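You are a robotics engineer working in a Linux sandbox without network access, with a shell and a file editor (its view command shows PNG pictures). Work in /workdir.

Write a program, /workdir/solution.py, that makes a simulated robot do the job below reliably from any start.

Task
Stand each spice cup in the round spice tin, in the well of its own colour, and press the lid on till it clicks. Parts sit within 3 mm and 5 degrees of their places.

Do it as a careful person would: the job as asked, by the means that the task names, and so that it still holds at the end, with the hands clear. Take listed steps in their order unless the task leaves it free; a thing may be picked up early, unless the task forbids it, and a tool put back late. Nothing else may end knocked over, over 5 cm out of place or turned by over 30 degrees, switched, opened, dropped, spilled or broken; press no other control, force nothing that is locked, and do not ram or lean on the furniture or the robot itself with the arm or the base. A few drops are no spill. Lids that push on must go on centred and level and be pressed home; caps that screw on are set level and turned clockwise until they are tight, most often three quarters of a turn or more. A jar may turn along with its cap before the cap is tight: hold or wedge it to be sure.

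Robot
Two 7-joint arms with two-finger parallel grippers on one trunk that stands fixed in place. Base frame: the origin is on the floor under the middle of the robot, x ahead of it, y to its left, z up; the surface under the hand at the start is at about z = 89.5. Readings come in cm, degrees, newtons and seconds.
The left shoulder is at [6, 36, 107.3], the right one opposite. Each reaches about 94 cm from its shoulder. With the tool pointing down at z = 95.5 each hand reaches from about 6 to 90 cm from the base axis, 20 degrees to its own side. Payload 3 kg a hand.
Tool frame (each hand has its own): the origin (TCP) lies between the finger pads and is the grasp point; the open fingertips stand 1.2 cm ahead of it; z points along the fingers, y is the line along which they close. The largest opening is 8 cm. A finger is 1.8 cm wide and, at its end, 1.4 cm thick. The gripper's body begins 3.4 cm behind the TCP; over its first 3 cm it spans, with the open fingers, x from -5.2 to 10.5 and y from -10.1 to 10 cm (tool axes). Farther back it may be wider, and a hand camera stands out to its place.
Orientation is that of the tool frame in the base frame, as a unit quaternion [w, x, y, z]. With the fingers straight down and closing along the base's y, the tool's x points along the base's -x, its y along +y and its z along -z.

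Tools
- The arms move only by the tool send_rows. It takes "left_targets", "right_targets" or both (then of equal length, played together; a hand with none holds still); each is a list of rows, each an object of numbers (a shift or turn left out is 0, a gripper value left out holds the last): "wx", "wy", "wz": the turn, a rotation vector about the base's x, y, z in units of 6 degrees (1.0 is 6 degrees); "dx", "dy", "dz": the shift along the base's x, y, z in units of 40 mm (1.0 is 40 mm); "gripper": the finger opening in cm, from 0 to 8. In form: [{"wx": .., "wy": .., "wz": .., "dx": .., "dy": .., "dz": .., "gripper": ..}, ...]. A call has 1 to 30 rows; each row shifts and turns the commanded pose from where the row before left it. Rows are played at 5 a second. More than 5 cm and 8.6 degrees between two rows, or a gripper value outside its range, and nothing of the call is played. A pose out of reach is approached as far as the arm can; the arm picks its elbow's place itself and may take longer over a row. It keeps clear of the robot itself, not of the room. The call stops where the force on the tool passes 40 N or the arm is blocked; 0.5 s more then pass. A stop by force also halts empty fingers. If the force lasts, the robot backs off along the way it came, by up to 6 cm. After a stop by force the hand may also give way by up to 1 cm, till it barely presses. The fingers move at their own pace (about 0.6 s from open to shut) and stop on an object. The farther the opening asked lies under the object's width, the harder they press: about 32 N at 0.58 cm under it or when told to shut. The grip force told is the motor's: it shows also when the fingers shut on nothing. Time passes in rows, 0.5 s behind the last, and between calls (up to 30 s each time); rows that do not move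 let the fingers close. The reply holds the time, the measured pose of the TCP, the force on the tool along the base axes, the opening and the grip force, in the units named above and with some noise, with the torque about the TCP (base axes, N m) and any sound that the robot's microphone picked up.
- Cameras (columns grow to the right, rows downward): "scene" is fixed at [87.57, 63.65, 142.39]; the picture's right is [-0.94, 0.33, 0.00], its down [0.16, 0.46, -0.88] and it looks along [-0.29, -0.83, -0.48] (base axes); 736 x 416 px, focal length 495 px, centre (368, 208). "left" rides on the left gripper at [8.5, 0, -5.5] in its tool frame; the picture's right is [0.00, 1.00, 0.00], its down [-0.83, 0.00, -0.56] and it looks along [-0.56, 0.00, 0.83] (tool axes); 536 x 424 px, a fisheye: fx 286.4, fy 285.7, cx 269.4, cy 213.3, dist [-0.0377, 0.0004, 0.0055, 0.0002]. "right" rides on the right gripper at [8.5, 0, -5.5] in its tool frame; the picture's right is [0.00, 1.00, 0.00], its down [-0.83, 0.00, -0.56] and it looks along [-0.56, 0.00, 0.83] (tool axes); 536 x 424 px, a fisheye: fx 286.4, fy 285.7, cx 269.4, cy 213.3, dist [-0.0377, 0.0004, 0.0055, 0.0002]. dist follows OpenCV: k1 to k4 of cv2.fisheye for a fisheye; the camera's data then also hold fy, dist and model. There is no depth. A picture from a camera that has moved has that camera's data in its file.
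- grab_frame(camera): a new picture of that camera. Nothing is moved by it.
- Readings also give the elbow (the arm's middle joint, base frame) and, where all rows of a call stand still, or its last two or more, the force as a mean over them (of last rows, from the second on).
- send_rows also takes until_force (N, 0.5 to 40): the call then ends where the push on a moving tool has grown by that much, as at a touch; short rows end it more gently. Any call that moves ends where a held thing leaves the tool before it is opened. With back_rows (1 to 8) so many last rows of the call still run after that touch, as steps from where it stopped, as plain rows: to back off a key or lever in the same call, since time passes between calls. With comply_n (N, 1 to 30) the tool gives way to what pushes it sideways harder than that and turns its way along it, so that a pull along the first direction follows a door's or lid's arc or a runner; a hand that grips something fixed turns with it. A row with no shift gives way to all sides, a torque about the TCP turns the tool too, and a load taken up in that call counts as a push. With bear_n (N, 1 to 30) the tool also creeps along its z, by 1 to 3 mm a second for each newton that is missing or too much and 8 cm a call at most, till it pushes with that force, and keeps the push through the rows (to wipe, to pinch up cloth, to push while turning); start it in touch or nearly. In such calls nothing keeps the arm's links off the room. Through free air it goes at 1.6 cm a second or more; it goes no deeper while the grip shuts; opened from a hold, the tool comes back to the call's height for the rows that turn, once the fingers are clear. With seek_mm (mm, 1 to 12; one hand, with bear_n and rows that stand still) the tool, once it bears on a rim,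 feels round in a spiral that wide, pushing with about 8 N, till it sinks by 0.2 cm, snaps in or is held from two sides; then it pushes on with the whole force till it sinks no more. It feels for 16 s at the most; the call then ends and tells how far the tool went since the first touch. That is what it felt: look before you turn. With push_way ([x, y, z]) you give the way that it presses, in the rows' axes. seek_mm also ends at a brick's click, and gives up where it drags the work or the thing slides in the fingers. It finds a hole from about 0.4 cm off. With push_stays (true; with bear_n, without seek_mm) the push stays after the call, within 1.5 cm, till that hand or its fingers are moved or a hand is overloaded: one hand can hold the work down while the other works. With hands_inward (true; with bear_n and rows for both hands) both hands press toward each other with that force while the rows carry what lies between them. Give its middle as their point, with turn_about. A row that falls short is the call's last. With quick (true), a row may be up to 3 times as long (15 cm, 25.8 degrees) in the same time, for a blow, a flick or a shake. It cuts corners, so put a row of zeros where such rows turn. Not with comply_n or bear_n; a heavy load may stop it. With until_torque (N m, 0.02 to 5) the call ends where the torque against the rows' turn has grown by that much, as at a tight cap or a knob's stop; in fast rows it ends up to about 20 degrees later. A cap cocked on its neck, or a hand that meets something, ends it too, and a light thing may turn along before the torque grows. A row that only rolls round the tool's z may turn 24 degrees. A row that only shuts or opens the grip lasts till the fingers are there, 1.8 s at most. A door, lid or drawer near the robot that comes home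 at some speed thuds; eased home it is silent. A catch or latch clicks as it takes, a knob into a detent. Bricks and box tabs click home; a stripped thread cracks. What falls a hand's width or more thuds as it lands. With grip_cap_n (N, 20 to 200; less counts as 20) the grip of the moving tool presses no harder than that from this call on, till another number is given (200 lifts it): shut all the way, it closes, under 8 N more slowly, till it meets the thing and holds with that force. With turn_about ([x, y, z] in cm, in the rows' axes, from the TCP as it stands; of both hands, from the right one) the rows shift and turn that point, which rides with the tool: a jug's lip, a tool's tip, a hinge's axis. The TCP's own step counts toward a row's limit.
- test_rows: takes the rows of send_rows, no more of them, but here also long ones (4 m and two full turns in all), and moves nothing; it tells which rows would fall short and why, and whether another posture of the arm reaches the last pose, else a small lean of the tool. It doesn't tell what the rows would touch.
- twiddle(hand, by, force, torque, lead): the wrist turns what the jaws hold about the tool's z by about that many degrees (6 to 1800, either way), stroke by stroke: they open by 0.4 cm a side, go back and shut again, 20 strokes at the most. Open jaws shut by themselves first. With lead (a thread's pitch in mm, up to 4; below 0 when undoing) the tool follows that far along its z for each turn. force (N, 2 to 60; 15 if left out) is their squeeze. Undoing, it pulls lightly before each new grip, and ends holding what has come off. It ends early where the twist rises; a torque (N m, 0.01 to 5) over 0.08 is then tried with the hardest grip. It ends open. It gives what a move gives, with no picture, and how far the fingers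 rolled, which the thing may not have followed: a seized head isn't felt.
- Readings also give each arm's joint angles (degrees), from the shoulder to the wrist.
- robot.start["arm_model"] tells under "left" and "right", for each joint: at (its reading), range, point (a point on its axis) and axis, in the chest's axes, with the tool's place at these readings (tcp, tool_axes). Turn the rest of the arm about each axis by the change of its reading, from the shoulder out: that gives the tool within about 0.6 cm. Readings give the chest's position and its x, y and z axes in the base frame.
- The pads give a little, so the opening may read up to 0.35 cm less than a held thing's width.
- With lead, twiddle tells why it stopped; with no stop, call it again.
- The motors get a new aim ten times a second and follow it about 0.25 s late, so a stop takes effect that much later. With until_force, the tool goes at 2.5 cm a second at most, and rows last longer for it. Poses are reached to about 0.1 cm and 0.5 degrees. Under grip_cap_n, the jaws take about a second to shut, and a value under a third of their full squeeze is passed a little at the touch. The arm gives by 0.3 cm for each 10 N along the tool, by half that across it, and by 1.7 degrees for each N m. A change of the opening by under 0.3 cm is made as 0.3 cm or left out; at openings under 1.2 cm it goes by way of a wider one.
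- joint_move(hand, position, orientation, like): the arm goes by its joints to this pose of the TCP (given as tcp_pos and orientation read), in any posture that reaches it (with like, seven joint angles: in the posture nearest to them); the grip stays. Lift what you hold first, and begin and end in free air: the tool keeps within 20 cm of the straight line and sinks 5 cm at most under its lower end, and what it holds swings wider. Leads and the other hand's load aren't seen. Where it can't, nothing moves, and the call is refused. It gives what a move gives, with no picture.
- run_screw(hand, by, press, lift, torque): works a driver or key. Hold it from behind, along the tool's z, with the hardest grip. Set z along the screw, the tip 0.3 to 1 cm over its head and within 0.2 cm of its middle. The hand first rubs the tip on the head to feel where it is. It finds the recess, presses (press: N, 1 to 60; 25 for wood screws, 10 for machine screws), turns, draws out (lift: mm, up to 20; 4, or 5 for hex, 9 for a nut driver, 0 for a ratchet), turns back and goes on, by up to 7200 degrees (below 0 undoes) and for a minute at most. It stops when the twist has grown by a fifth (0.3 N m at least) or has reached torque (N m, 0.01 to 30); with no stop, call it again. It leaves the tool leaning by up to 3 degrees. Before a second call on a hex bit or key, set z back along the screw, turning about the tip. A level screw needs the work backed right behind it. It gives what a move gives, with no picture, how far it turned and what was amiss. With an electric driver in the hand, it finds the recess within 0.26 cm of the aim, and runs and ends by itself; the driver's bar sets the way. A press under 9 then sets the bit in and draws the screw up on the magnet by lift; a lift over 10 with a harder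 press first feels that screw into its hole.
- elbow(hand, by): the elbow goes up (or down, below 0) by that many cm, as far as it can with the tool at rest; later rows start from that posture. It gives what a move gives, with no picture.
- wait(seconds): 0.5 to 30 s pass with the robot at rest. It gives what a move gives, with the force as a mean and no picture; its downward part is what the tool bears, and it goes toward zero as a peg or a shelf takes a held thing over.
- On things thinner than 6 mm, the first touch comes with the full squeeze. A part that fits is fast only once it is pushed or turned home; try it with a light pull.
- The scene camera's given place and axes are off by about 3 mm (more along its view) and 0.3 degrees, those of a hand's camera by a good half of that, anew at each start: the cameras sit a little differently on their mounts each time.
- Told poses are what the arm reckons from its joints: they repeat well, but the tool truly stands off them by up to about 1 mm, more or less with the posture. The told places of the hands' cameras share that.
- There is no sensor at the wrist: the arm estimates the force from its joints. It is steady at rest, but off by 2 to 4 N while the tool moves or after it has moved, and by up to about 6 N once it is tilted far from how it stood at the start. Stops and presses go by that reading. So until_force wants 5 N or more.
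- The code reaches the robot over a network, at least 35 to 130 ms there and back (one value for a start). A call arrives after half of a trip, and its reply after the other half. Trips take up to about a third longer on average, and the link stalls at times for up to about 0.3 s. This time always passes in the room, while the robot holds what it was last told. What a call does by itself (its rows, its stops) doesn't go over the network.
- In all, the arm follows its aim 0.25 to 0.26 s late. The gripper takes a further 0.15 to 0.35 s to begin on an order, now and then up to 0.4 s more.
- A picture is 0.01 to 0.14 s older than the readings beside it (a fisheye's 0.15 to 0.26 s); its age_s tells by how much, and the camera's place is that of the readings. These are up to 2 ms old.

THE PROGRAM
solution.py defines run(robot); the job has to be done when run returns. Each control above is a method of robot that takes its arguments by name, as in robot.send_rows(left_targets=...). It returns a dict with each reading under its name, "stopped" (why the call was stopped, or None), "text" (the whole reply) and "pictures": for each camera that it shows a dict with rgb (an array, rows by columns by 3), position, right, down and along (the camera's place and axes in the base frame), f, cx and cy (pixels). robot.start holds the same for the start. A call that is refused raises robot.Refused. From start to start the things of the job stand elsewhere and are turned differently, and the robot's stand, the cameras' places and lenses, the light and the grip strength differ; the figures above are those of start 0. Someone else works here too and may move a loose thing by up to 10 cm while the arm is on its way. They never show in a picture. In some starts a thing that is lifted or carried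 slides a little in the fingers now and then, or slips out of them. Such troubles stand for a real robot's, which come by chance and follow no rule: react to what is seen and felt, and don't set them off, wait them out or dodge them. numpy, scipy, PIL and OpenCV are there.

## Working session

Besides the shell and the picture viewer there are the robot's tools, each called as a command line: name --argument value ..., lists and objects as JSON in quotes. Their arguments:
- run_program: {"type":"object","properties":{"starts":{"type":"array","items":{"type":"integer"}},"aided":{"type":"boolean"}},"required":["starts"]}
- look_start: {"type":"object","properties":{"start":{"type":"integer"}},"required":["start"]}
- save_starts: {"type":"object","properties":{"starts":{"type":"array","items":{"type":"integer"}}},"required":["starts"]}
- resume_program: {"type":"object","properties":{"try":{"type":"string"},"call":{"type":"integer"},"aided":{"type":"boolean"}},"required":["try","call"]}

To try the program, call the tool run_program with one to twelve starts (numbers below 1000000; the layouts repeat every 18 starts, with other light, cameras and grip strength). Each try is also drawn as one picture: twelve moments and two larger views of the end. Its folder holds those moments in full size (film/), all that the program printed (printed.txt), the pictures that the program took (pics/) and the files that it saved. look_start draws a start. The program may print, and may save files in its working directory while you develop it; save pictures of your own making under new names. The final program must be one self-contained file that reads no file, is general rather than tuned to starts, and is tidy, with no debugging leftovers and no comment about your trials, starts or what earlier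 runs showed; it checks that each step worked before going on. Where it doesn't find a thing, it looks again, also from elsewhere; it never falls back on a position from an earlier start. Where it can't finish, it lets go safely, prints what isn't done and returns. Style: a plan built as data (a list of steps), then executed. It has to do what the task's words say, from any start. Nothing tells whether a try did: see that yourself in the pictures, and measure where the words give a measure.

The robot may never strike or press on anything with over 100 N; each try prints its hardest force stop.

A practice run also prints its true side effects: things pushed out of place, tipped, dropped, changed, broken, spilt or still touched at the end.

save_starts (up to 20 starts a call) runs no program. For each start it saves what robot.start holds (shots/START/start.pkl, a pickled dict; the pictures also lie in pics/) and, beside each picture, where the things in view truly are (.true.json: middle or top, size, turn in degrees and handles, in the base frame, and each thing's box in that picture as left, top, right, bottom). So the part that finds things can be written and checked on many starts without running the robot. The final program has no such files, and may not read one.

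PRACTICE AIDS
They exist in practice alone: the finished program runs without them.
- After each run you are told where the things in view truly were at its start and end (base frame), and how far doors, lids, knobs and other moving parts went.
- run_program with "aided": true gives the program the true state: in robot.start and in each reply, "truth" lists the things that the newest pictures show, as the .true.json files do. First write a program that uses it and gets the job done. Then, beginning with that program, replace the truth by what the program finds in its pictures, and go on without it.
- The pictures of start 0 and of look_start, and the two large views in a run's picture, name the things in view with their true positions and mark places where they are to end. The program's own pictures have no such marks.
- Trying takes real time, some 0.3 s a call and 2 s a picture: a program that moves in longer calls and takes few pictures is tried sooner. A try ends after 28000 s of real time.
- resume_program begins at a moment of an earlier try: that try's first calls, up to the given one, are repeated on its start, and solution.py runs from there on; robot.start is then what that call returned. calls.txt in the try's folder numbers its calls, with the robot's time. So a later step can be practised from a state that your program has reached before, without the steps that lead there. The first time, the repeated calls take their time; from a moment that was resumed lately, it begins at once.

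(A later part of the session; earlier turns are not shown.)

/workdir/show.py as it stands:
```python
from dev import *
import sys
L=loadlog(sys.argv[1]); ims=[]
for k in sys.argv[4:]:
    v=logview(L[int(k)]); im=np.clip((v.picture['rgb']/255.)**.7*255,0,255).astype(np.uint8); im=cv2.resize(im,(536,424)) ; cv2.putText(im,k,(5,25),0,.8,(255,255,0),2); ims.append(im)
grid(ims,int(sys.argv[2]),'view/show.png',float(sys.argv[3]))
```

run_program --starts '[3,5,7,9]' --aided true

```text
start 3: the program ran to its end; ended at 900 s after 392 calls; force stops 0; side effects: none; picture: runs/010_start3/film.png
truly, at the start (base frame, cm): spice tin middle [66.0, -15.5, 92.3], turned -90.0 degrees; turmeric cup middle [56.5, 21.6, 91.9], turned -162.0 degrees; chilli cup middle [64.1, 6.5, 91.9], turned 168.0 degrees; elachi cup middle [56.8, 8.6, 91.9], turned -104.0 degrees; salt cup middle [53.5, -13.1, 91.9], turned -85.0 degrees; jeera cup middle [70.9, 22.9, 91.9], turned -50.0 degrees; pepper cup middle [54.1, -0.6, 91.9], turned -5.0 degrees; cloves cup middle [66.2, -2.5, 91.9], turned 84.0 degrees; masala cup middle [75.7, 4.8, 91.9], turned -90.0 degrees; spice tin lid middle [69.5, -37.1, 91.5], turned 2.0 degrees; dial middle [85.0, -44.0, 94.3], turned to 0.0 degrees (shut 0.0, open 355.0); cup of amasi starter middle [85.0, 8.0, 92.8], turned -90.0 degrees; filter tap middle [101.1, -30.0, 108.7], turned to -0.0 degrees (shut 0.0, open 50.0); kitchen timer middle [85.0, -44.0, 91.2], turned -90.0 degrees; water jug middle [90.0, -9.3, 97.0], turned 90.0 degrees; third bench drawer middle [72.9, 21.2, 76.2], slid to 0.0 (shut 0.0, open 39.0)
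truly, at the end (base frame, cm): spice tin middle [66.1, -15.5, 92.3], turned -90.0 degrees; turmeric cup middle [71.9, -15.5, 92.3], turned 64.0 degrees; chilli cup middle [69.8, -11.0, 92.3], turned 164.0 degrees; elachi cup middle [64.7, -9.8, 92.3], turned -98.0 degrees; salt cup middle [60.8, -12.9, 92.3], turned -64.0 degrees; jeera cup middle [60.9, -18.1, 92.3], turned -17.0 degrees; pepper cup middle [64.8, -21.3, 92.3], turned 20.0 degrees; cloves cup middle [69.8, -20.0, 92.3], turned -79.0 degrees; masala cup middle [66.1, -15.6, 92.3], turned -63.0 degrees; spice tin lid middle [66.1, -15.5, 95.9], turned -25.0 degrees; dial middle [85.0, -44.0, 94.3], turned to 0.0 degrees (shut 0.0, open 355.0)
truly, parts that move: dial turns from 0 (shut) to 355 (open) degrees: 0 at the start, 0 to 0 on the way, 0 at the end; filter tap turns from 0 (shut) to 50 (open) degrees: -0 at the start, -0 to -0 on the way, -0 at the end; third bench drawer slides from 0 (shut) to 390 (open) mm: 0 at the start, 0 to 0 on the way, 0 at the end; roti press lid turns from 0 (shut) to 100 (open) degrees: 100 at the start, 100 to 100 on the way, 100 at the end; fourth bench drawer slides from 0 (shut) to 390 (open) mm: 0 at the start, 0 to 0 on the way, 0 at the end; kitchen scale tare button slides from 0 (shut) to 2 (open) mm: -0 at the start, -0 to -0 on the way, -0 at the end
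Trying to stand the purple cup in its well: test drop.
Trying to stand the red cup in its well: test drop.
Trying to stand the orange cup in its well: test drop.
Trying to stand the orange cup in its well: stopped in row 4 (right hand): the held thing left the tool.
Trying to stand the green cup in its well: test drop.
Trying to stand the yellow cup in its well: test drop.
Trying to press the lid on: test drop.

start 5: the program crashed; ended at 1448 s after 521 calls; force stops 0; side effects: none; picture: runs/010_start5/film.png
truly, at the start (base frame, cm): spice tin middle [67.6, -10.0, 92.3], turned -93.0 degrees; turmeric cup middle [63.5, 19.1, 91.9], turned -90.0 degrees; chilli cup middle [59.5, 10.4, 91.9], turned 42.0 degrees; elachi cup middle [73.5, 16.9, 91.9], turned -7.0 degrees; salt cup middle [78.9, 29.8, 91.9], turned 86.0 degrees; jeera cup middle [61.5, 3.3, 91.9], turned -91.0 degrees; pepper cup middle [69.3, 30.4, 91.9], turned 117.0 degrees; cloves cup middle [82.5, -1.6, 91.9], turned 70.0 degrees; masala cup middle [80.5, 8.8, 91.9], turned 159.0 degrees; spice tin lid middle [69.0, -32.7, 91.5], turned -174.0 degrees
truly, at the end (base frame, cm): spice tin middle [67.2, -9.5, 92.3], turned -87.0 degrees; turmeric cup middle [79.8, -20.0, 91.9], turned -41.0 degrees; chilli cup middle [70.6, -4.7, 92.3], turned 70.0 degrees; elachi cup middle [65.6, -3.8, 92.3], turned -23.0 degrees; salt cup middle [66.2, 15.8, 91.9], turned 106.0 degrees; jeera cup middle [64.7, 6.1, 91.9], turned -147.0 degrees; pepper cup middle [65.4, -15.3, 92.2], turned -93.0 degrees; cloves cup middle [75.1, 4.7, 91.9], turned -49.0 degrees; masala cup middle [74.5, 13.8, 91.8], turned 121.0 degrees; spice tin lid middle [69.0, -32.7, 91.5], turned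 -174.0 degrees; cup of amasi starter middle [90.0, 13.0, 92.8], turned -90.0 degrees; water jug middle [95.0, -4.3, 97.0], turned 90.0 degrees; third bench drawer middle [77.9, 26.2, 76.2], slid to 0.0 (shut 0.0, open 39.0); fourth bench drawer middle [77.9, -21.3, 76.2], slid to 0.0 (shut 0.0, open 39.0); roti press lid middle [116.5, 32.0, 105.7], turned to 100.0 degrees (shut 0.0, open 100.0)
truly, parts that move: third bench drawer slides from 0 (shut) to 390 (open) mm: 0 at the start, 0 to 0 on the way, 0 at the end; roti press lid turns from 0 (shut) to 100 (open) degrees: 100 at the start, 100 to 100 on the way, 100 at the end; dial turns from 0 (shut) to 355 (open) degrees: 0 at the start, 0 to 0 on the way, 0 at the end; fourth bench drawer slides from 0 (shut) to 390 (open) mm: 0 at the start, 0 to 0 on the way, 0 at the end; filter tap turns from 0 (shut) to 50 (open) degrees: -0 at the start, -0 to -0 on the way, -0 at the end; kitchen scale tare button slides from 0 (shut) to 2 (open) mm: -0 at the start, -0 to -0 on the way, -0 at the end
Trying to stand the red cup in its well: test drop.
Trying to stand the black cup in its well: test drop.
Trying to stand the black cup in its well: no grasp has room enough.
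Trying to stand the black cup in its well: the fingers don't hold the black cup.
Trying to stand the black cup in its well: no grasp has room enough.
Trying to stand the black cup in its well: the fingers don't hold the black cup.
Trying to stand the white cup in its well: the left arm fell short.
Trying to get the hand clear: the left arm fell short.
Trying to get the hand clear: the left arm fell short.
Trying to get the hand clear: the left arm fell short.
Trying to stand the orange cup in its well: test drop.
Traceback (most recent call last):
  File "solution.py", line 1649, in run
    try: _run(r)
         ~~~~^^^
  File "solution.py", line 1617, in run
    undone += plan if undone else execute(job, plan)
                                  ~~~~~~~^^^^^^^^^^^
  File "solution.py", line 1605, in execute
    any(attempt(goal, action) for goal, action in [(step.goal, step.action), *remedies])
    ~~~^^^^^^^^^^^^^^^^^^^^^^^^^^^^^^^^^^^^^^^^^^^^^^^^^^^^^^^^^^^^^^^^^^^^^^^^^^^^^^^^^
  File "solution.py", line 1605, in <genexpr>
    any(attempt(goal, action) for goal, action in [(step.goal, step.action), *remedies])
        ~~~~~~~^^^^^^^^^^^^^^
  File "solution.py", line 1588, in attempt
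    action()
    ~~~~~~^^
  File "solution.py", line 1526, in seat_cup
    self.search(name)
    ~~~~~~~~~~~^^^^^^
  File "solution.py", line 1677, in _s
    if self.arms.readings['clock']>1400: raise SystemError('test time is up')
                                         ^^^^^^^^^^^^^^^^^^^^^^^^^^^^^^^^^^^^
SystemError: test time is up

start 7: the program crashed; ended at 1632 s after 623 calls; force stops 0; side effects: none; picture: runs/010_start7/film.png
truly, at the start (base frame, cm): spice tin middle [64.6, -14.3, 92.3], turned -100.0 degrees; turmeric cup middle [56.1, 12.8, 91.9], turned -108.0 degrees; chilli cup middle [79.8, -5.8, 91.9], turned -177.0 degrees; elachi cup middle [60.7, 0.2, 91.9], turned 168.0 degrees; salt cup middle [56.8, 24.3, 91.9], turned -160.0 degrees; jeera cup middle [63.1, 8.0, 91.9], turned 175.0 degrees; pepper cup middle [68.9, 22.1, 91.9], turned -128.0 degrees; cloves cup middle [74.5, 2.3, 91.9], turned -175.0 degrees; masala cup middle [73.9, 12.8, 91.9], turned -92.0 degrees; spice tin lid middle [63.1, -36.9, 91.5], turned -170.0 degrees; cup of amasi starter middle [85.0, 8.0, 92.8], turned -90.0 degrees; third bench drawer middle [72.9, 21.2, 76.2], slid to 0.0 (shut 0.0, open 39.0)
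truly, at the end (base frame, cm): spice tin middle [64.7, -14.4, 92.3], turned -99.0 degrees; turmeric cup middle [70.5, -15.4, 92.3], turned 172.0 degrees; chilli cup middle [69.1, -10.5, 92.3], turned 117.0 degrees; elachi cup middle [64.4, -8.5, 92.3], turned -113.0 degrees; salt cup middle [59.9, -11.0, 92.3], turned -169.0 degrees; jeera cup middle [59.1, -16.1, 92.3], turned 138.0 degrees; pepper cup middle [62.5, -19.8, 92.3], turned -161.0 degrees; cloves cup middle [67.6, -19.5, 92.3], turned -45.0 degrees; masala cup middle [64.8, -14.4, 92.3], turned -87.0 degrees; spice tin lid middle [64.8, -16.2, 96.8], turned -161.0 degrees; water jug middle [90.0, -9.3, 97.0], turned 90.0 degrees; fourth bench drawer middle [72.9, -26.3, 76.2], slid to 0.0 (shut 0.0, open 39.0); cup of amasi starter middle [85.0, 8.0, 92.8], turned -90.0 degrees; dial middle [85.0, -44.0, 94.3], turned to 0.0 degrees (shut 0.0, open 355.0); kitchen timer middle [85.0, -44.0, 91.2], turned -90.0 degrees; filter tap middle [101.1, -30.0, 108.7], turned to -0.0 degrees (shut 0.0, open 50.0)
truly, parts that move: third bench drawer slides from 0 (shut) to 390 (open) mm: 0 at the start, 0 to 0 on the way, 0 at the end; dial turns from 0 (shut) to 355 (open) degrees: 0 at the start, 0 to 0 on the way, 0 at the end; roti press lid turns from 0 (shut) to 100 (open) degrees: 100 at the start, 100 to 100 on the way, 100 at the end; fourth bench drawer slides from 0 (shut) to 390 (open) mm: 0 at the start, 0 to 0 on the way, 0 at the end; filter tap turns from 0 (shut) to 50 (open) degrees: -0 at the start, -0 to -0 on the way, -0 at the end; kitchen scale tare button slides from 0 (shut) to 2 (open) mm: -0 at the start, -0 to -0 on the way, -0 at the end
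Trying to stand the green cup in its well: the fingers don't hold the green cup.
Trying to stand the red cup in its well: test drop.
Trying to stand the purple cup in its well: test drop.
Trying to stand the blue cup in its well: test drop.
Trying to stand the black cup in its well: test drop.
Trying to stand the black cup in its well: no grasp has room enough.
Trying to stand the orange cup in its well: test drop.
Trying to stand the orange cup in its well: stopped in row 6 (right hand): the held thing left the tool.
Trying to press the lid on: test drop.
Traceback (most recent call last):
  File "solution.py", line 1649, in run
    try: _run(r)
         ~~~~^^^
  File "solution.py", line 1617, in run
    undone += plan if undone else execute(job, plan)
                                  ~~~~~~~^^^^^^^^^^^
  File "solution.py", line 1605, in execute
    any(attempt(goal, action) for goal, action in [(step.goal, step.action), *remedies])
    ~~~^^^^^^^^^^^^^^^^^^^^^^^^^^^^^^^^^^^^^^^^^^^^^^^^^^^^^^^^^^^^^^^^^^^^^^^^^^^^^^^^^
  File "solution.py", line 1605, in <genexpr>
    any(attempt(goal, action) for goal, action in [(step.goal, step.action), *remedies])
        ~~~~~~~^^^^^^^^^^^^^^
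  File "solution.py", line 1588, in attempt
    action()
    ~~~~~~^^
  File "solution.py", line 1547, in close_lid
    self.search("lid")
    ~~~~~~~~~~~^^^^^^^
  File "solution.py", line 1677, in _s
    if self.arms.readings['clock']>1400: raise SystemError('test time is up')
                                         ^^^^^^^^^^^^^^^^^^^^^^^^^^^^^^^^^^^^
SystemError: test time is up

start 9: the program crashed; ended at 1406 s after 605 calls; force stops 0; side effects: mt turmeric on the floor; picture: runs/010_start9/film.png
truly, at the start (base frame, cm): spice tin middle [76.0, -10.5, 92.3], turned -90.0 degrees; turmeric cup middle [62.0, -2.8, 91.9], turned -20.0 degrees; chilli cup middle [78.5, 16.1, 91.9], turned 142.0 degrees; elachi cup middle [75.5, 24.5, 91.9], turned -179.0 degrees; salt cup middle [67.3, 25.9, 91.9], turned -144.0 degrees; jeera cup middle [66.7, 5.8, 91.9], turned -53.0 degrees; pepper cup middle [86.7, 4.9, 91.9], turned -167.0 degrees; cloves cup middle [76.4, 7.7, 91.9], turned -106.0 degrees; masala cup middle [86.2, 30.4, 91.9], turned -48.0 degrees; spice tin lid middle [73.8, -31.6, 91.5], turned 79.0 degrees
truly, at the end (base frame, cm): spice tin middle [76.1, -10.5, 92.3], turned -90.0 degrees; chilli cup middle [78.5, 16.1, 91.9], turned 142.0 degrees; elachi cup middle [75.5, 24.5, 91.9], turned -179.0 degrees; salt cup middle [67.3, 25.9, 91.9], turned -144.0 degrees; jeera cup middle [71.3, -12.6, 92.3], turned -43.0 degrees; pepper cup middle [86.7, 4.9, 91.9], turned -167.0 degrees; cloves cup middle [79.7, -15.1, 92.3], turned 89.0 degrees; masala cup middle [86.2, 30.4, 91.9], turned -48.0 degrees; spice tin lid middle [73.8, -31.6, 91.5], turned 79.0 degrees; water jug middle [100.0, -4.3, 97.0], turned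 90.0 degrees; fourth bench drawer middle [82.9, -21.3, 76.2], slid to 0.0 (shut 0.0, open 39.0); dial middle [95.0, -39.0, 94.3], turned to 0.0 degrees (shut 0.0, open 355.0); kitchen timer middle [95.0, -39.0, 91.2], turned -90.0 degrees; cup of amasi starter middle [95.0, 13.0, 92.8], turned -90.0 degrees; filter tap middle [111.1, -25.0, 108.7], turned to -0.0 degrees (shut 0.0, open 50.0)
truly, parts that move: third bench drawer slides from 0 (shut) to 390 (open) mm: 0 at the start, 0 to 0 on the way, 0 at the end; dial turns from 0 (shut) to 355 (open) degrees: 0 at the start, 0 to 0 on the way, 0 at the end; filter tap turns from 0 (shut) to 50 (open) degrees: -0 at the start, -0 to -0 on the way, -0 at the end; fourth bench drawer slides from 0 (shut) to 390 (open) mm: 0 at the start, 0 to 0 on the way, 0 at the end; roti press lid turns from 0 (shut) to 100 (open) degrees: 100 at the start, 100 to 100 on the way, 100 at the end; kettle switch turns from 0 (shut) to 14 (open) degrees: 0 at the start, 0 to 0 on the way, 0 at the end; kitchen scale tare button slides from 0 (shut) to 2 (open) mm: -0 at the start, -0 to -0 on the way, -0 at the end
Trying to stand the yellow cup in its well: stopped in row 6 (right hand): the held thing left the tool.
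Trying to stand the yellow cup in its well: the yellow cup can't be found.
Trying to stand the yellow cup in its well: the yellow cup can't be found.
Trying to stand the yellow cup in its well: the yellow cup can't be found.
Trying to stand the yellow cup in its well: the yellow cup can't be found.
Trying to stand the yellow cup in its well: the yellow cup can't be found.
Trying to stand the yellow cup in its well: the yellow cup can't be found.
Trying to stand the yellow cup in its well: the yellow cup can't be found.
Trying to stand the purple cup in its well: test drop.
Trying to stand the purple cup in its well: the fingers don't hold the purple cup.
Trying to stand the blue cup in its well: test drop.
Trying to stand the blue cup in its well: stopped in row 5 (right hand): the held thing left the tool.
Trying to stand the blue cup in its well: stopped in row 8 (right hand): the held thing left the tool.
Traceback (most recent call last):
  File "solution.py", line 1649, in run
    try: _run(r)
         ~~~~^^^
  File "solution.py", line 1617, in run
    undone += plan if undone else execute(job, plan)
                                  ~~~~~~~^^^^^^^^^^^
  File "solution.py", line 1605, in execute
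    any(attempt(goal, action) for goal, action in [(step.goal, step.action), *remedies])
    ~~~^^^^^^^^^^^^^^^^^^^^^^^^^^^^^^^^^^^^^^^^^^^^^^^^^^^^^^^^^^^^^^^^^^^^^^^^^^^^^^^^^
  File "solution.py", line 1605, in <genexpr>
    any(attempt(goal, action) for goal, action in [(step.goal, step.action), *remedies])
        ~~~~~~~^^^^^^^^^^^^^^
  File "solution.py", line 1588, in attempt
    action()
    ~~~~~~^^
  File "solution.py", line 1526, in seat_cup
    self.search(name)
    ~~~~~~~~~~~^^^^^^
  File "solution.py", line 1677, in _s
    if self.arms.readings['clock']>1400: raise SystemError('test time is up')
                                         ^^^^^^^^^^^^^^^^^^^^^^^^^^^^^^^^^^^^
SystemError: test time is up
```

```bash
cd /workdir; sed -n 24,50p runs/010_start9/trace.txt | sed 's/array//g' | cut -c1-420; python show.py 010_start9 3 0.8 8 9 10 11 7 4
```

```text
   [14] pic 8 right
   [15] t=47.5 r n=10 [61.72, -11.17, 110.97] w 8.0 F [0.4, 0.4, 1.4]  
   [16] pic 9 right
   [17] t=50.4 r n=10 [74.95, -16.24, 111.02] w 8.0 F [-0.9, -0.2, 0.9]  
   [18] pic 10 right
  find tin 0.77 (([ 76.18, -10.41,  89.21]), 0)
  anyhow 0.41 (([ 76.64, -10.28,  91.96]), 0)
   [19] t=61.4 r n=10 [71.19, -1.62, 111.01] w 8.0 F [0.9, -0.2, 0.8]  
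   [20] pic 11 right
   [21] t=64.3 r n=10 [65.23, -14.44, 111.02] w 8.0 F [0.9, 0.5, 0.3]  
   [22] pic 12 right
   [23] t=67.1 r n=10 [77.99, -20.42, 110.99] w 8.0 F [-0.4, 0.2, 0.8]  
   [24] pic 13 right
  find tin 0.79 (([ 76.19, -10.4 ,  89.22]), 0)
  anyhow 0.37 (([ 75.59, -10.29,  91.56]), 125)
  find orange 0.37 (([ 77.41, -11.15,  92.96]), 125)
   [25] t=78.8 r n=12 [58.08, -10.11, 111.06] w 8.0 F [1.2, -0.4, 0.2]  
   [26] pic 14 right
   [27] t=81.6 r n=10 [51.36, -22.57, 111.02] w 8.0 F [0.3, 1.1, 0.7]  
   [28] pic 15 right
   [29] t=84.5 r n=10 [63.9, -29.35, 110.95] w 8.0 F [1.1, 0.4, 0.6]  
   [30] pic 16 right
  find tin 0.77 (([ 76.29, -10.44,  89.14]), 0)
  anyhow 0.43 (([ 76.24, -11.02,  92.18]), 30)
  find orange 0.43 (([ 75.05, -11.32,  90.05]), 30)
   [31] t=94.4 r n=18 [54.73, 13.54, 110.97] w 8.0 F [0.4, 0.4, 0.5]  
   [32] pic 17 right
```

```bash
cd /workdir && ls && wc -l src/*.py && cat mk.py && cat src/a_model.py
```

```text
calib.py
case_fits.pkl
cases.pkl
colstat.py
dev.py
dump.py
geo.py
grid.py
mk.py
mkcases.py
mont.py
mont2.py
pics
probe2.py
runs
shots
show.py
showcases.py
solution.py
src
src_v1
src_v2
start0
sv_after.txt
sv_before.txt
t_black.py
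t_blue.py
t_cases.py
t_cl.py
t_close.py
t_find.py
t_gam.py
t_joints.py
t_plan.py
t_rescue.py
t_survey.py
t_sv.py
t_true.py
tail_inject.py
tail_log.py
tail_survey.py
true_fits.pkl
view
zoom.py
  349 src/a_model.py
  447 src/b_vision.py
  127 src/c_arms.py
  262 src/d_room.py
  434 src/e_job.py
 1619 total
import glob,sys,re
src=''.join(open(f).read() for f in sorted(glob.glob('/workdir/src/[a-y]_*.py')))
if len(sys.argv)>1: src='\n'.join(l.replace('print(','_note(') if l.endswith('# DEBUG') else l for l in src.split('\n'))
else: src='\n'.join(l for l in src.split('\n') if not l.endswith('# DEBUG'))
for t in sys.argv[1:]: src+='\n\n'+open('/workdir/'+t).read()
open('/workdir/solution.py','w').write(src)
compile(src,'s','exec'); print(len(src.split('\n')),'lines')
"""Stand eight spice cups in the wells of their colours, then press the tin's lid on.

Lengths are in cm, angles in degrees and poses in the robot's base frame.
"""
from collections import Counter, namedtuple
from dataclasses import dataclass, replace
from functools import cached_property, lru_cache, partial
from itertools import product

import cv2
import numpy as np
from scipy import ndimage
from scipy.optimize import linear_sum_assignment
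from scipy.spatial.transform import Rotation

UP = np.array([0.0, 0.0, 1.0])
BENCH = 89.5
HANDS = ("right", "left")
SIDE = {"left": 1, "right": -1}


class Setback(Exception):
    """A step didn't go as planned and has to be tried again."""


class OutOfReach(Setback):
    """An arm didn't get to a pose."""


# ---------------------------------------------------------------- geometry

def unit(v):
    return v / (np.linalg.norm(v, axis=-1, keepdims=True) + 1e-12)


def turn(rotvec):
    return Rotation.from_rotvec(rotvec, degrees=True).as_matrix()


def rotvec(matrix):
    return Rotation.from_matrix(matrix).as_rotvec(degrees=True)


def angle_between(a, b):
    return np.degrees(np.arccos(np.clip(unit(a) @ unit(b), -1, 1)))


def swing(a, b):
    """The shortest rotation that takes direction a to direction b."""
    return turn(unit(np.cross(a, b)) * angle_between(a, b))


def heading(angle):
    angle = np.radians(angle)
    return np.stack([np.cos(angle), np.sin(angle), np.zeros_like(angle)], -1)


def azimuth(v):
    return np.degrees(np.arctan2(v[1], v[0]))


def apart(a, b):
    """Distance as seen from above."""
    return np.linalg.norm((np.asarray(a) - b)[..., :2], axis=-1)


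class Pose(namedtuple("Pose", "pos rot")):
    def apply(self, points):
        return points @ self.rot.T + self.pos

    def local(self, points):
        return (points - self.pos) @ self.rot

    def times(self, other):
        return Pose(self.apply(other.pos), self.rot @ other.rot)

    def inverse(self):
        return Pose(-self.pos @ self.rot, self.rot.T)

    def raised(self, height):
        return Pose(self.pos + height * UP, self.rot)


def freedom(shift, tilt=0, frame=np.eye(3), pivot=np.zeros(3)):
    """How far a thing may be off, along a frame's axes and about them through a pivot: columns of (shift, turn)."""
    basis = np.zeros((6, 6))
    basis[:3, :3] = frame * shift
    basis[3:, 3:] = frame * np.radians(tilt)
    basis[:3, 3:] = np.cross(pivot, basis[3:, 3:].T).T
    return basis


# ---------------------------------------------------------------- the parts

BLANK, OUTLINE, CREASE, HUE_CREASE = range(4)      # how a corner of a profile shows in pictures


class Lathe:
    """A solid of revolution. Its profile runs from the axis at the foot to the axis at the top."""
    CELL, PAD = 0.04, 3.0

    def __init__(self, profile, patches=(), knob_width=0.0, grip_height=0.0):
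        self.profile = np.array([corner[:2] for corner in profile], float)
        self.marks = [corner[2] for corner in profile]
        self.radius, self.height = self.profile.max(0)
        self.knob_width, self.grip_height = knob_width, grip_height
        along = unit(np.diff(self.profile, axis=0))
        self.normals = np.c_[along[:, 1], -along[:, 0]]
        # Painted spots: r, z, the normal's r and z, weight, whether black, and the angle round the axis.
        self.patches = np.array([(*patch, angle) for patch in patches
                                 for angle in np.radians(np.arange(0, 360, 20))])
        self.hull = cv2.convexHull(self.profile.astype(np.float32))[:, 0]
        self.shell = np.vstack([r * heading(np.arange(0, 360, 10)) + z * UP for r, z in self.hull if r > 0])

    @cached_property
    def _distances(self):
        r, z = np.meshgrid(np.arange(0, self.radius + self.PAD, self.CELL),
                           np.arange(-self.PAD, self.height + self.PAD, self.CELL), indexing="ij")
        section = np.vstack([self.profile, self.profile[::-1] * [-1, 1]]).astype(np.float32)
        return -np.vectorize(lambda a, b: cv2.pointPolygonTest(section, (a, b), True))(r, z)

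    def distance(self, points):
        """Signed distance of points, given in the solid's frame, from its surface."""
        cell = np.stack([np.hypot(points[..., 0], points[..., 1]), points[..., 2] + self.PAD], -1) / self.CELL
        near = np.clip(np.rint(cell), 0, np.array(self._distances.shape) - 1).astype(int)
        beyond = np.maximum(np.linalg.norm(cell - near, axis=-1) - 1, 0) * self.CELL
        return self._distances[near[..., 0], near[..., 1]] + beyond

    def edges(self, eye):
        """The edges that may show from an eye: points, tangents, and how much brightness counts."""
        eye_r, eye_angle = np.hypot(*eye[:2]) + 1e-9, azimuth(eye)
        parts = []
        for i, ((r, z), mark) in enumerate(zip(self.profile, self.marks)):
            if mark == BLANK:
                continue
            angles = np.linspace(0, 360, int(16 + 16 * r), endpoint=False)
            facing = [n_r * (eye_r * np.cos(np.radians(angles)) - r) + n_z * (eye[2] - z) > 0
                      for n_r, n_z in self.normals[i - 1:i + 1]]
            shown = facing[0] != facing[1] if mark == OUTLINE else facing[0] | facing[1]
            parts.append(arc(z * UP, r, eye_angle + angles[shown], 0.1 if mark == HUE_CREASE else 1.0))
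            n_r, n_z = self.normals[i]
            if self.marks[i + 1] != BLANK and n_r > 0.9:
                cosine = (r - n_z * (eye[2] - z) / n_r) / eye_r
                heights = np.arange(z + 0.15, self.profile[i + 1, 1] - 0.1, 0.3)
                for side in (-1, 1) if abs(cosine) < 0.95 else ():
                    line = r * heading(eye_angle + side * np.degrees(np.arccos(cosine))) + heights[:, None] * UP
                    parts.append((line, np.tile(UP, (len(line), 1)), np.ones(len(line))))
        return join(parts)


def arc(centre, radius, angles, brightness=1.0):
    return centre + radius * heading(angles), heading(angles + 90), np.full(len(angles), brightness)


def join(parts):
    return tuple(np.concatenate(column) for column in zip(*parts))


def cup_shape(r):
    return Lathe([(0, 0, BLANK), (r - 0.3, 0, OUTLINE), (r, 0.26, OUTLINE), (r, 3.12, OUTLINE),
                  (r - 0.34, 3.12, CREASE), (r - 0.34, 2.4, BLANK), (0.45, 2.4, BLANK), (0.45, 3.85, BLANK),
                  (0.75, 4.0, OUTLINE), (0.75, 4.75, OUTLINE), (0.6, 4.9, OUTLINE), (0, 4.9, BLANK)],
                 patches=[(r, 0.7, 1, 0, 1, 0), (r, 1.6, 1, 0, 1, 0), (r, 2.5, 1, 0, 1, 0),
                          (r - 0.17, 3.12, 0, 1, 0.8, 0), (0.75, 4.4, 1, 0, 0.4, 0), (0.35, 4.9, 0, 1, 0.3, 0),
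                          (r - 0.6, 0, 0, -1, 1, 0), (r / 3, 0, 0, -1, 0.5, 0)],
                 knob_width=1.38, grip_height=4.55)


LID_SHAPE = Lathe([(0, 1.2, BLANK), (8.85, 1.2, BLANK), (8.85, 0, BLANK), (9.12, 0, BLANK),
                   (9.1, 1.44, HUE_CREASE), (0.9, 1.5, BLANK), (0.9, 2.3, BLANK), (1.38, 2.48, OUTLINE),
                   (1.38, 3.75, OUTLINE), (1.15, 4.0, OUTLINE), (0, 4.0, BLANK)],
                  patches=[(8.5, 1.5, 0, 1, 1, 0), (6.5, 1.5, 0, 1, 0.5, 0), (4.0, 1.5, 0, 1, 0.3, 0),
                           (1.38, 3.0, 1, 0, 1, 1), (0.7, 4.0, 0, 1, 0.7, 1)],
                  knob_width=2.76, grip_height=3.3)
TIN_SHAPE = Lathe([(0, 0, BLANK), (8.75, 0, BLANK), (8.75, 5.6, HUE_CREASE), (8.43, 5.6, OUTLINE),
                   (8.43, 0.35, BLANK), (0, 0.35, BLANK)])
WELL_RING, WELL_FLOOR, WELL_TOP, WELL_PLAY = 5.85, 0.4, 1.3, 0.07
LID_SEAT = 4.4                                     # height of the closed lid's lower edge

CENTRE_CUP = "orange"
RING_CUPS = ("yellow", "red", "green", "blue", "purple", "black", "white")
CUPS = RING_CUPS + (CENTRE_CUP,)
SHAPES = {**dict.fromkeys(RING_CUPS, cup_shape(2.33)), CENTRE_CUP: cup_shape(2.88),
          "lid": LID_SHAPE, "tin": TIN_SHAPE}


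@dataclass
class Thing:
    """A cup (named by its colour) or the lid, with the pose of the middle of its foot."""
    name: str
    pose: Pose

    @property
    def shape(self):
        return SHAPES[self.name]

    @property
    def pos(self):
        return self.pose.pos

    @property
    def axis(self):
        return self.pose.rot[:, 2]

    @property
    def tilt(self):
        return angle_between(self.axis, UP)

    @property
    def middle(self):
        return self.on_axis(self.shape.height / 2)

    @property
    def knob(self):
        return self.on_axis(self.shape.grip_height)

    @property
    def span(self):
        """Its width between the fingers."""
        return self.shape.knob_width

    @property
    def shell(self):
        return self.pose.apply(self.shape.shell)

    @property
    def bottom(self):
        return self.shell[:, 2].min()

    @property
    def stands_on_bench(self):
        return self.tilt < 6 and self.pos[2] < BENCH + 0.25

    @property
    def parts(self):
        return [self]

    def on_axis(self, height):
        return self.pos + height * self.axis

    def at(self, pose):
        return replace(self, pose=pose)

    def nudged(self, motion):
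        """Shifted, and turned about its middle."""
        rot = turn(np.degrees(motion[3:]))
        return self.at(Pose(self.middle + motion[:3] + rot @ (self.pos - self.middle), rot @ self.pose.rot))

    def distance(self, points):
        return self.shape.distance(self.pose.local(points))

    def hides(self, points, eye):
        rays = unit(eye - points)
        size = np.hypot(self.shape.radius, self.shape.height / 2)
        nearest = ((self.middle - points) * rays).sum(1)
        close = np.linalg.norm(points + nearest[:, None] * rays - self.middle, axis=1) < size
        steps = np.maximum(nearest[close, None] + np.arange(-size, size, 0.15), 0)
        hidden = np.zeros(len(points), bool)
        hidden[close] = (self.distance(points[close, None] + steps[..., None] * rays[close, None]) < -0.05).any(1)
        return hidden

    def local_edges(self, eye):
        return self.shape.edges(eye)

    def edges(self, eye):
        points, tangents, brightness = self.local_edges(self.pose.local(eye))
        return self.pose.apply(points), tangents @ self.pose.rot.T, brightness


class SunkCup(Thing):
    """A cup inside the tin, where its foot doesn't show."""

    def local_edges(self, eye):
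        edges = self.shape.edges(eye)
        return tuple(column[edges[0][:, 2] > WELL_TOP] for column in edges)


class ClaspedCup(Thing):
    """A cup that is taken across its body, because its knob can't be got at."""

    @property
    def span(self):
        return 2 * self.shape.radius


@dataclass
class Tin(Thing):
    ring: tuple = ()                               # the wells' colours, counter-clockwise from the tin's x
    seated: frozenset = frozenset()                # the cups that stand in their wells

    @property
    def parts(self):
        return [self] + [standing(colour, self.seat(colour), SunkCup) for colour in self.seated]

    def well(self, colour):
        if colour == CENTRE_CUP:
            return WELL_FLOOR * UP
        return WELL_RING * heading(self.ring.index(colour) * 360 / len(self.ring)) + WELL_FLOOR * UP

    def seat(self, name):
        """Where a cup's or the lid's foot belongs."""
        return self.pose.apply(LID_SEAT * UP if name == "lid" else self.well(name))

    def offset(self, thing):
        """How far a cup's or the lid's middle is from where it belongs."""
        return np.linalg.norm(thing.middle - standing(thing.name, self.seat(thing.name)).middle)

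    def local_edges(self, eye):
        parts = [self.shape.edges(eye)]
        for colour in CUPS:
            floor, radius = self.well(colour), SHAPES[colour].radius + WELL_PLAY
            if colour in self.seated:
                parts.append(standing(colour, floor, SunkCup).edges(eye))
                continue
            towards = azimuth(eye - floor)
            parts.append(arc(floor + (WELL_TOP - WELL_FLOOR) * UP, radius, towards + np.arange(-75, 76, 10)))
            parts.append(arc(floor, radius - 0.02, towards + np.arange(105, 256, 10)))
        return join(parts)


def standing(name, pos, kind=Thing):
    return kind(name, Pose(np.array(pos, float), np.eye(3)))


# ---------------------------------------------------------------- the hand

def box_surface(low, high, spacing):
    axes = [np.linspace(a, b, int(np.ceil((b - a) / spacing)) + 1) for a, b in zip(low, high)]
    grid = np.stack(np.meshgrid(*axes), -1).reshape(-1, 3)
    return grid[(np.isclose(grid, low) | np.isclose(grid, high)).any(1)]


CAMERA = Pose(np.array([8.5, 0, -5.5]), np.array([[0, -0.83, -0.56], [1, 0, 0], [0, -0.56, 0.83]]))
PALM = box_surface((-2.3, -10.1, -7), (2.3, 10.1, -3.4), 0.9)
BODY = np.vstack([PALM,
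                  box_surface((-3.2, -10.4, -11), (3.2, 10.4, -7), 1.6),
                  box_surface((-5.2, -1.8, -8), (-2.3, 1.8, -4.2), 0.9),
                  box_surface((-4.6, -4.6, -22), (4.6, 9, -11), 2.3),
                  CAMERA.apply(box_surface((-1.7, -1.7, -2.4), (1.7, 1.7, 0.3), 0.9))])
FINGERTIP = 1.2
FINGER = np.vstack([box_surface((-0.9, 0, -0.9), (0.9, 1.4, FINGERTIP), 0.35),
                    box_surface((-1.0, 0.6, -2.0), (1.0, 2.1, -0.9), 0.4),
                    box_surface((-1.1, 0.6, -3.4), (1.1, 2.7, -2.0), 0.4)])


def fingers(width):
    one = FINGER + [0, width / 2, 0]
    return np.vstack([one, one * [1, -1, 1]])
```

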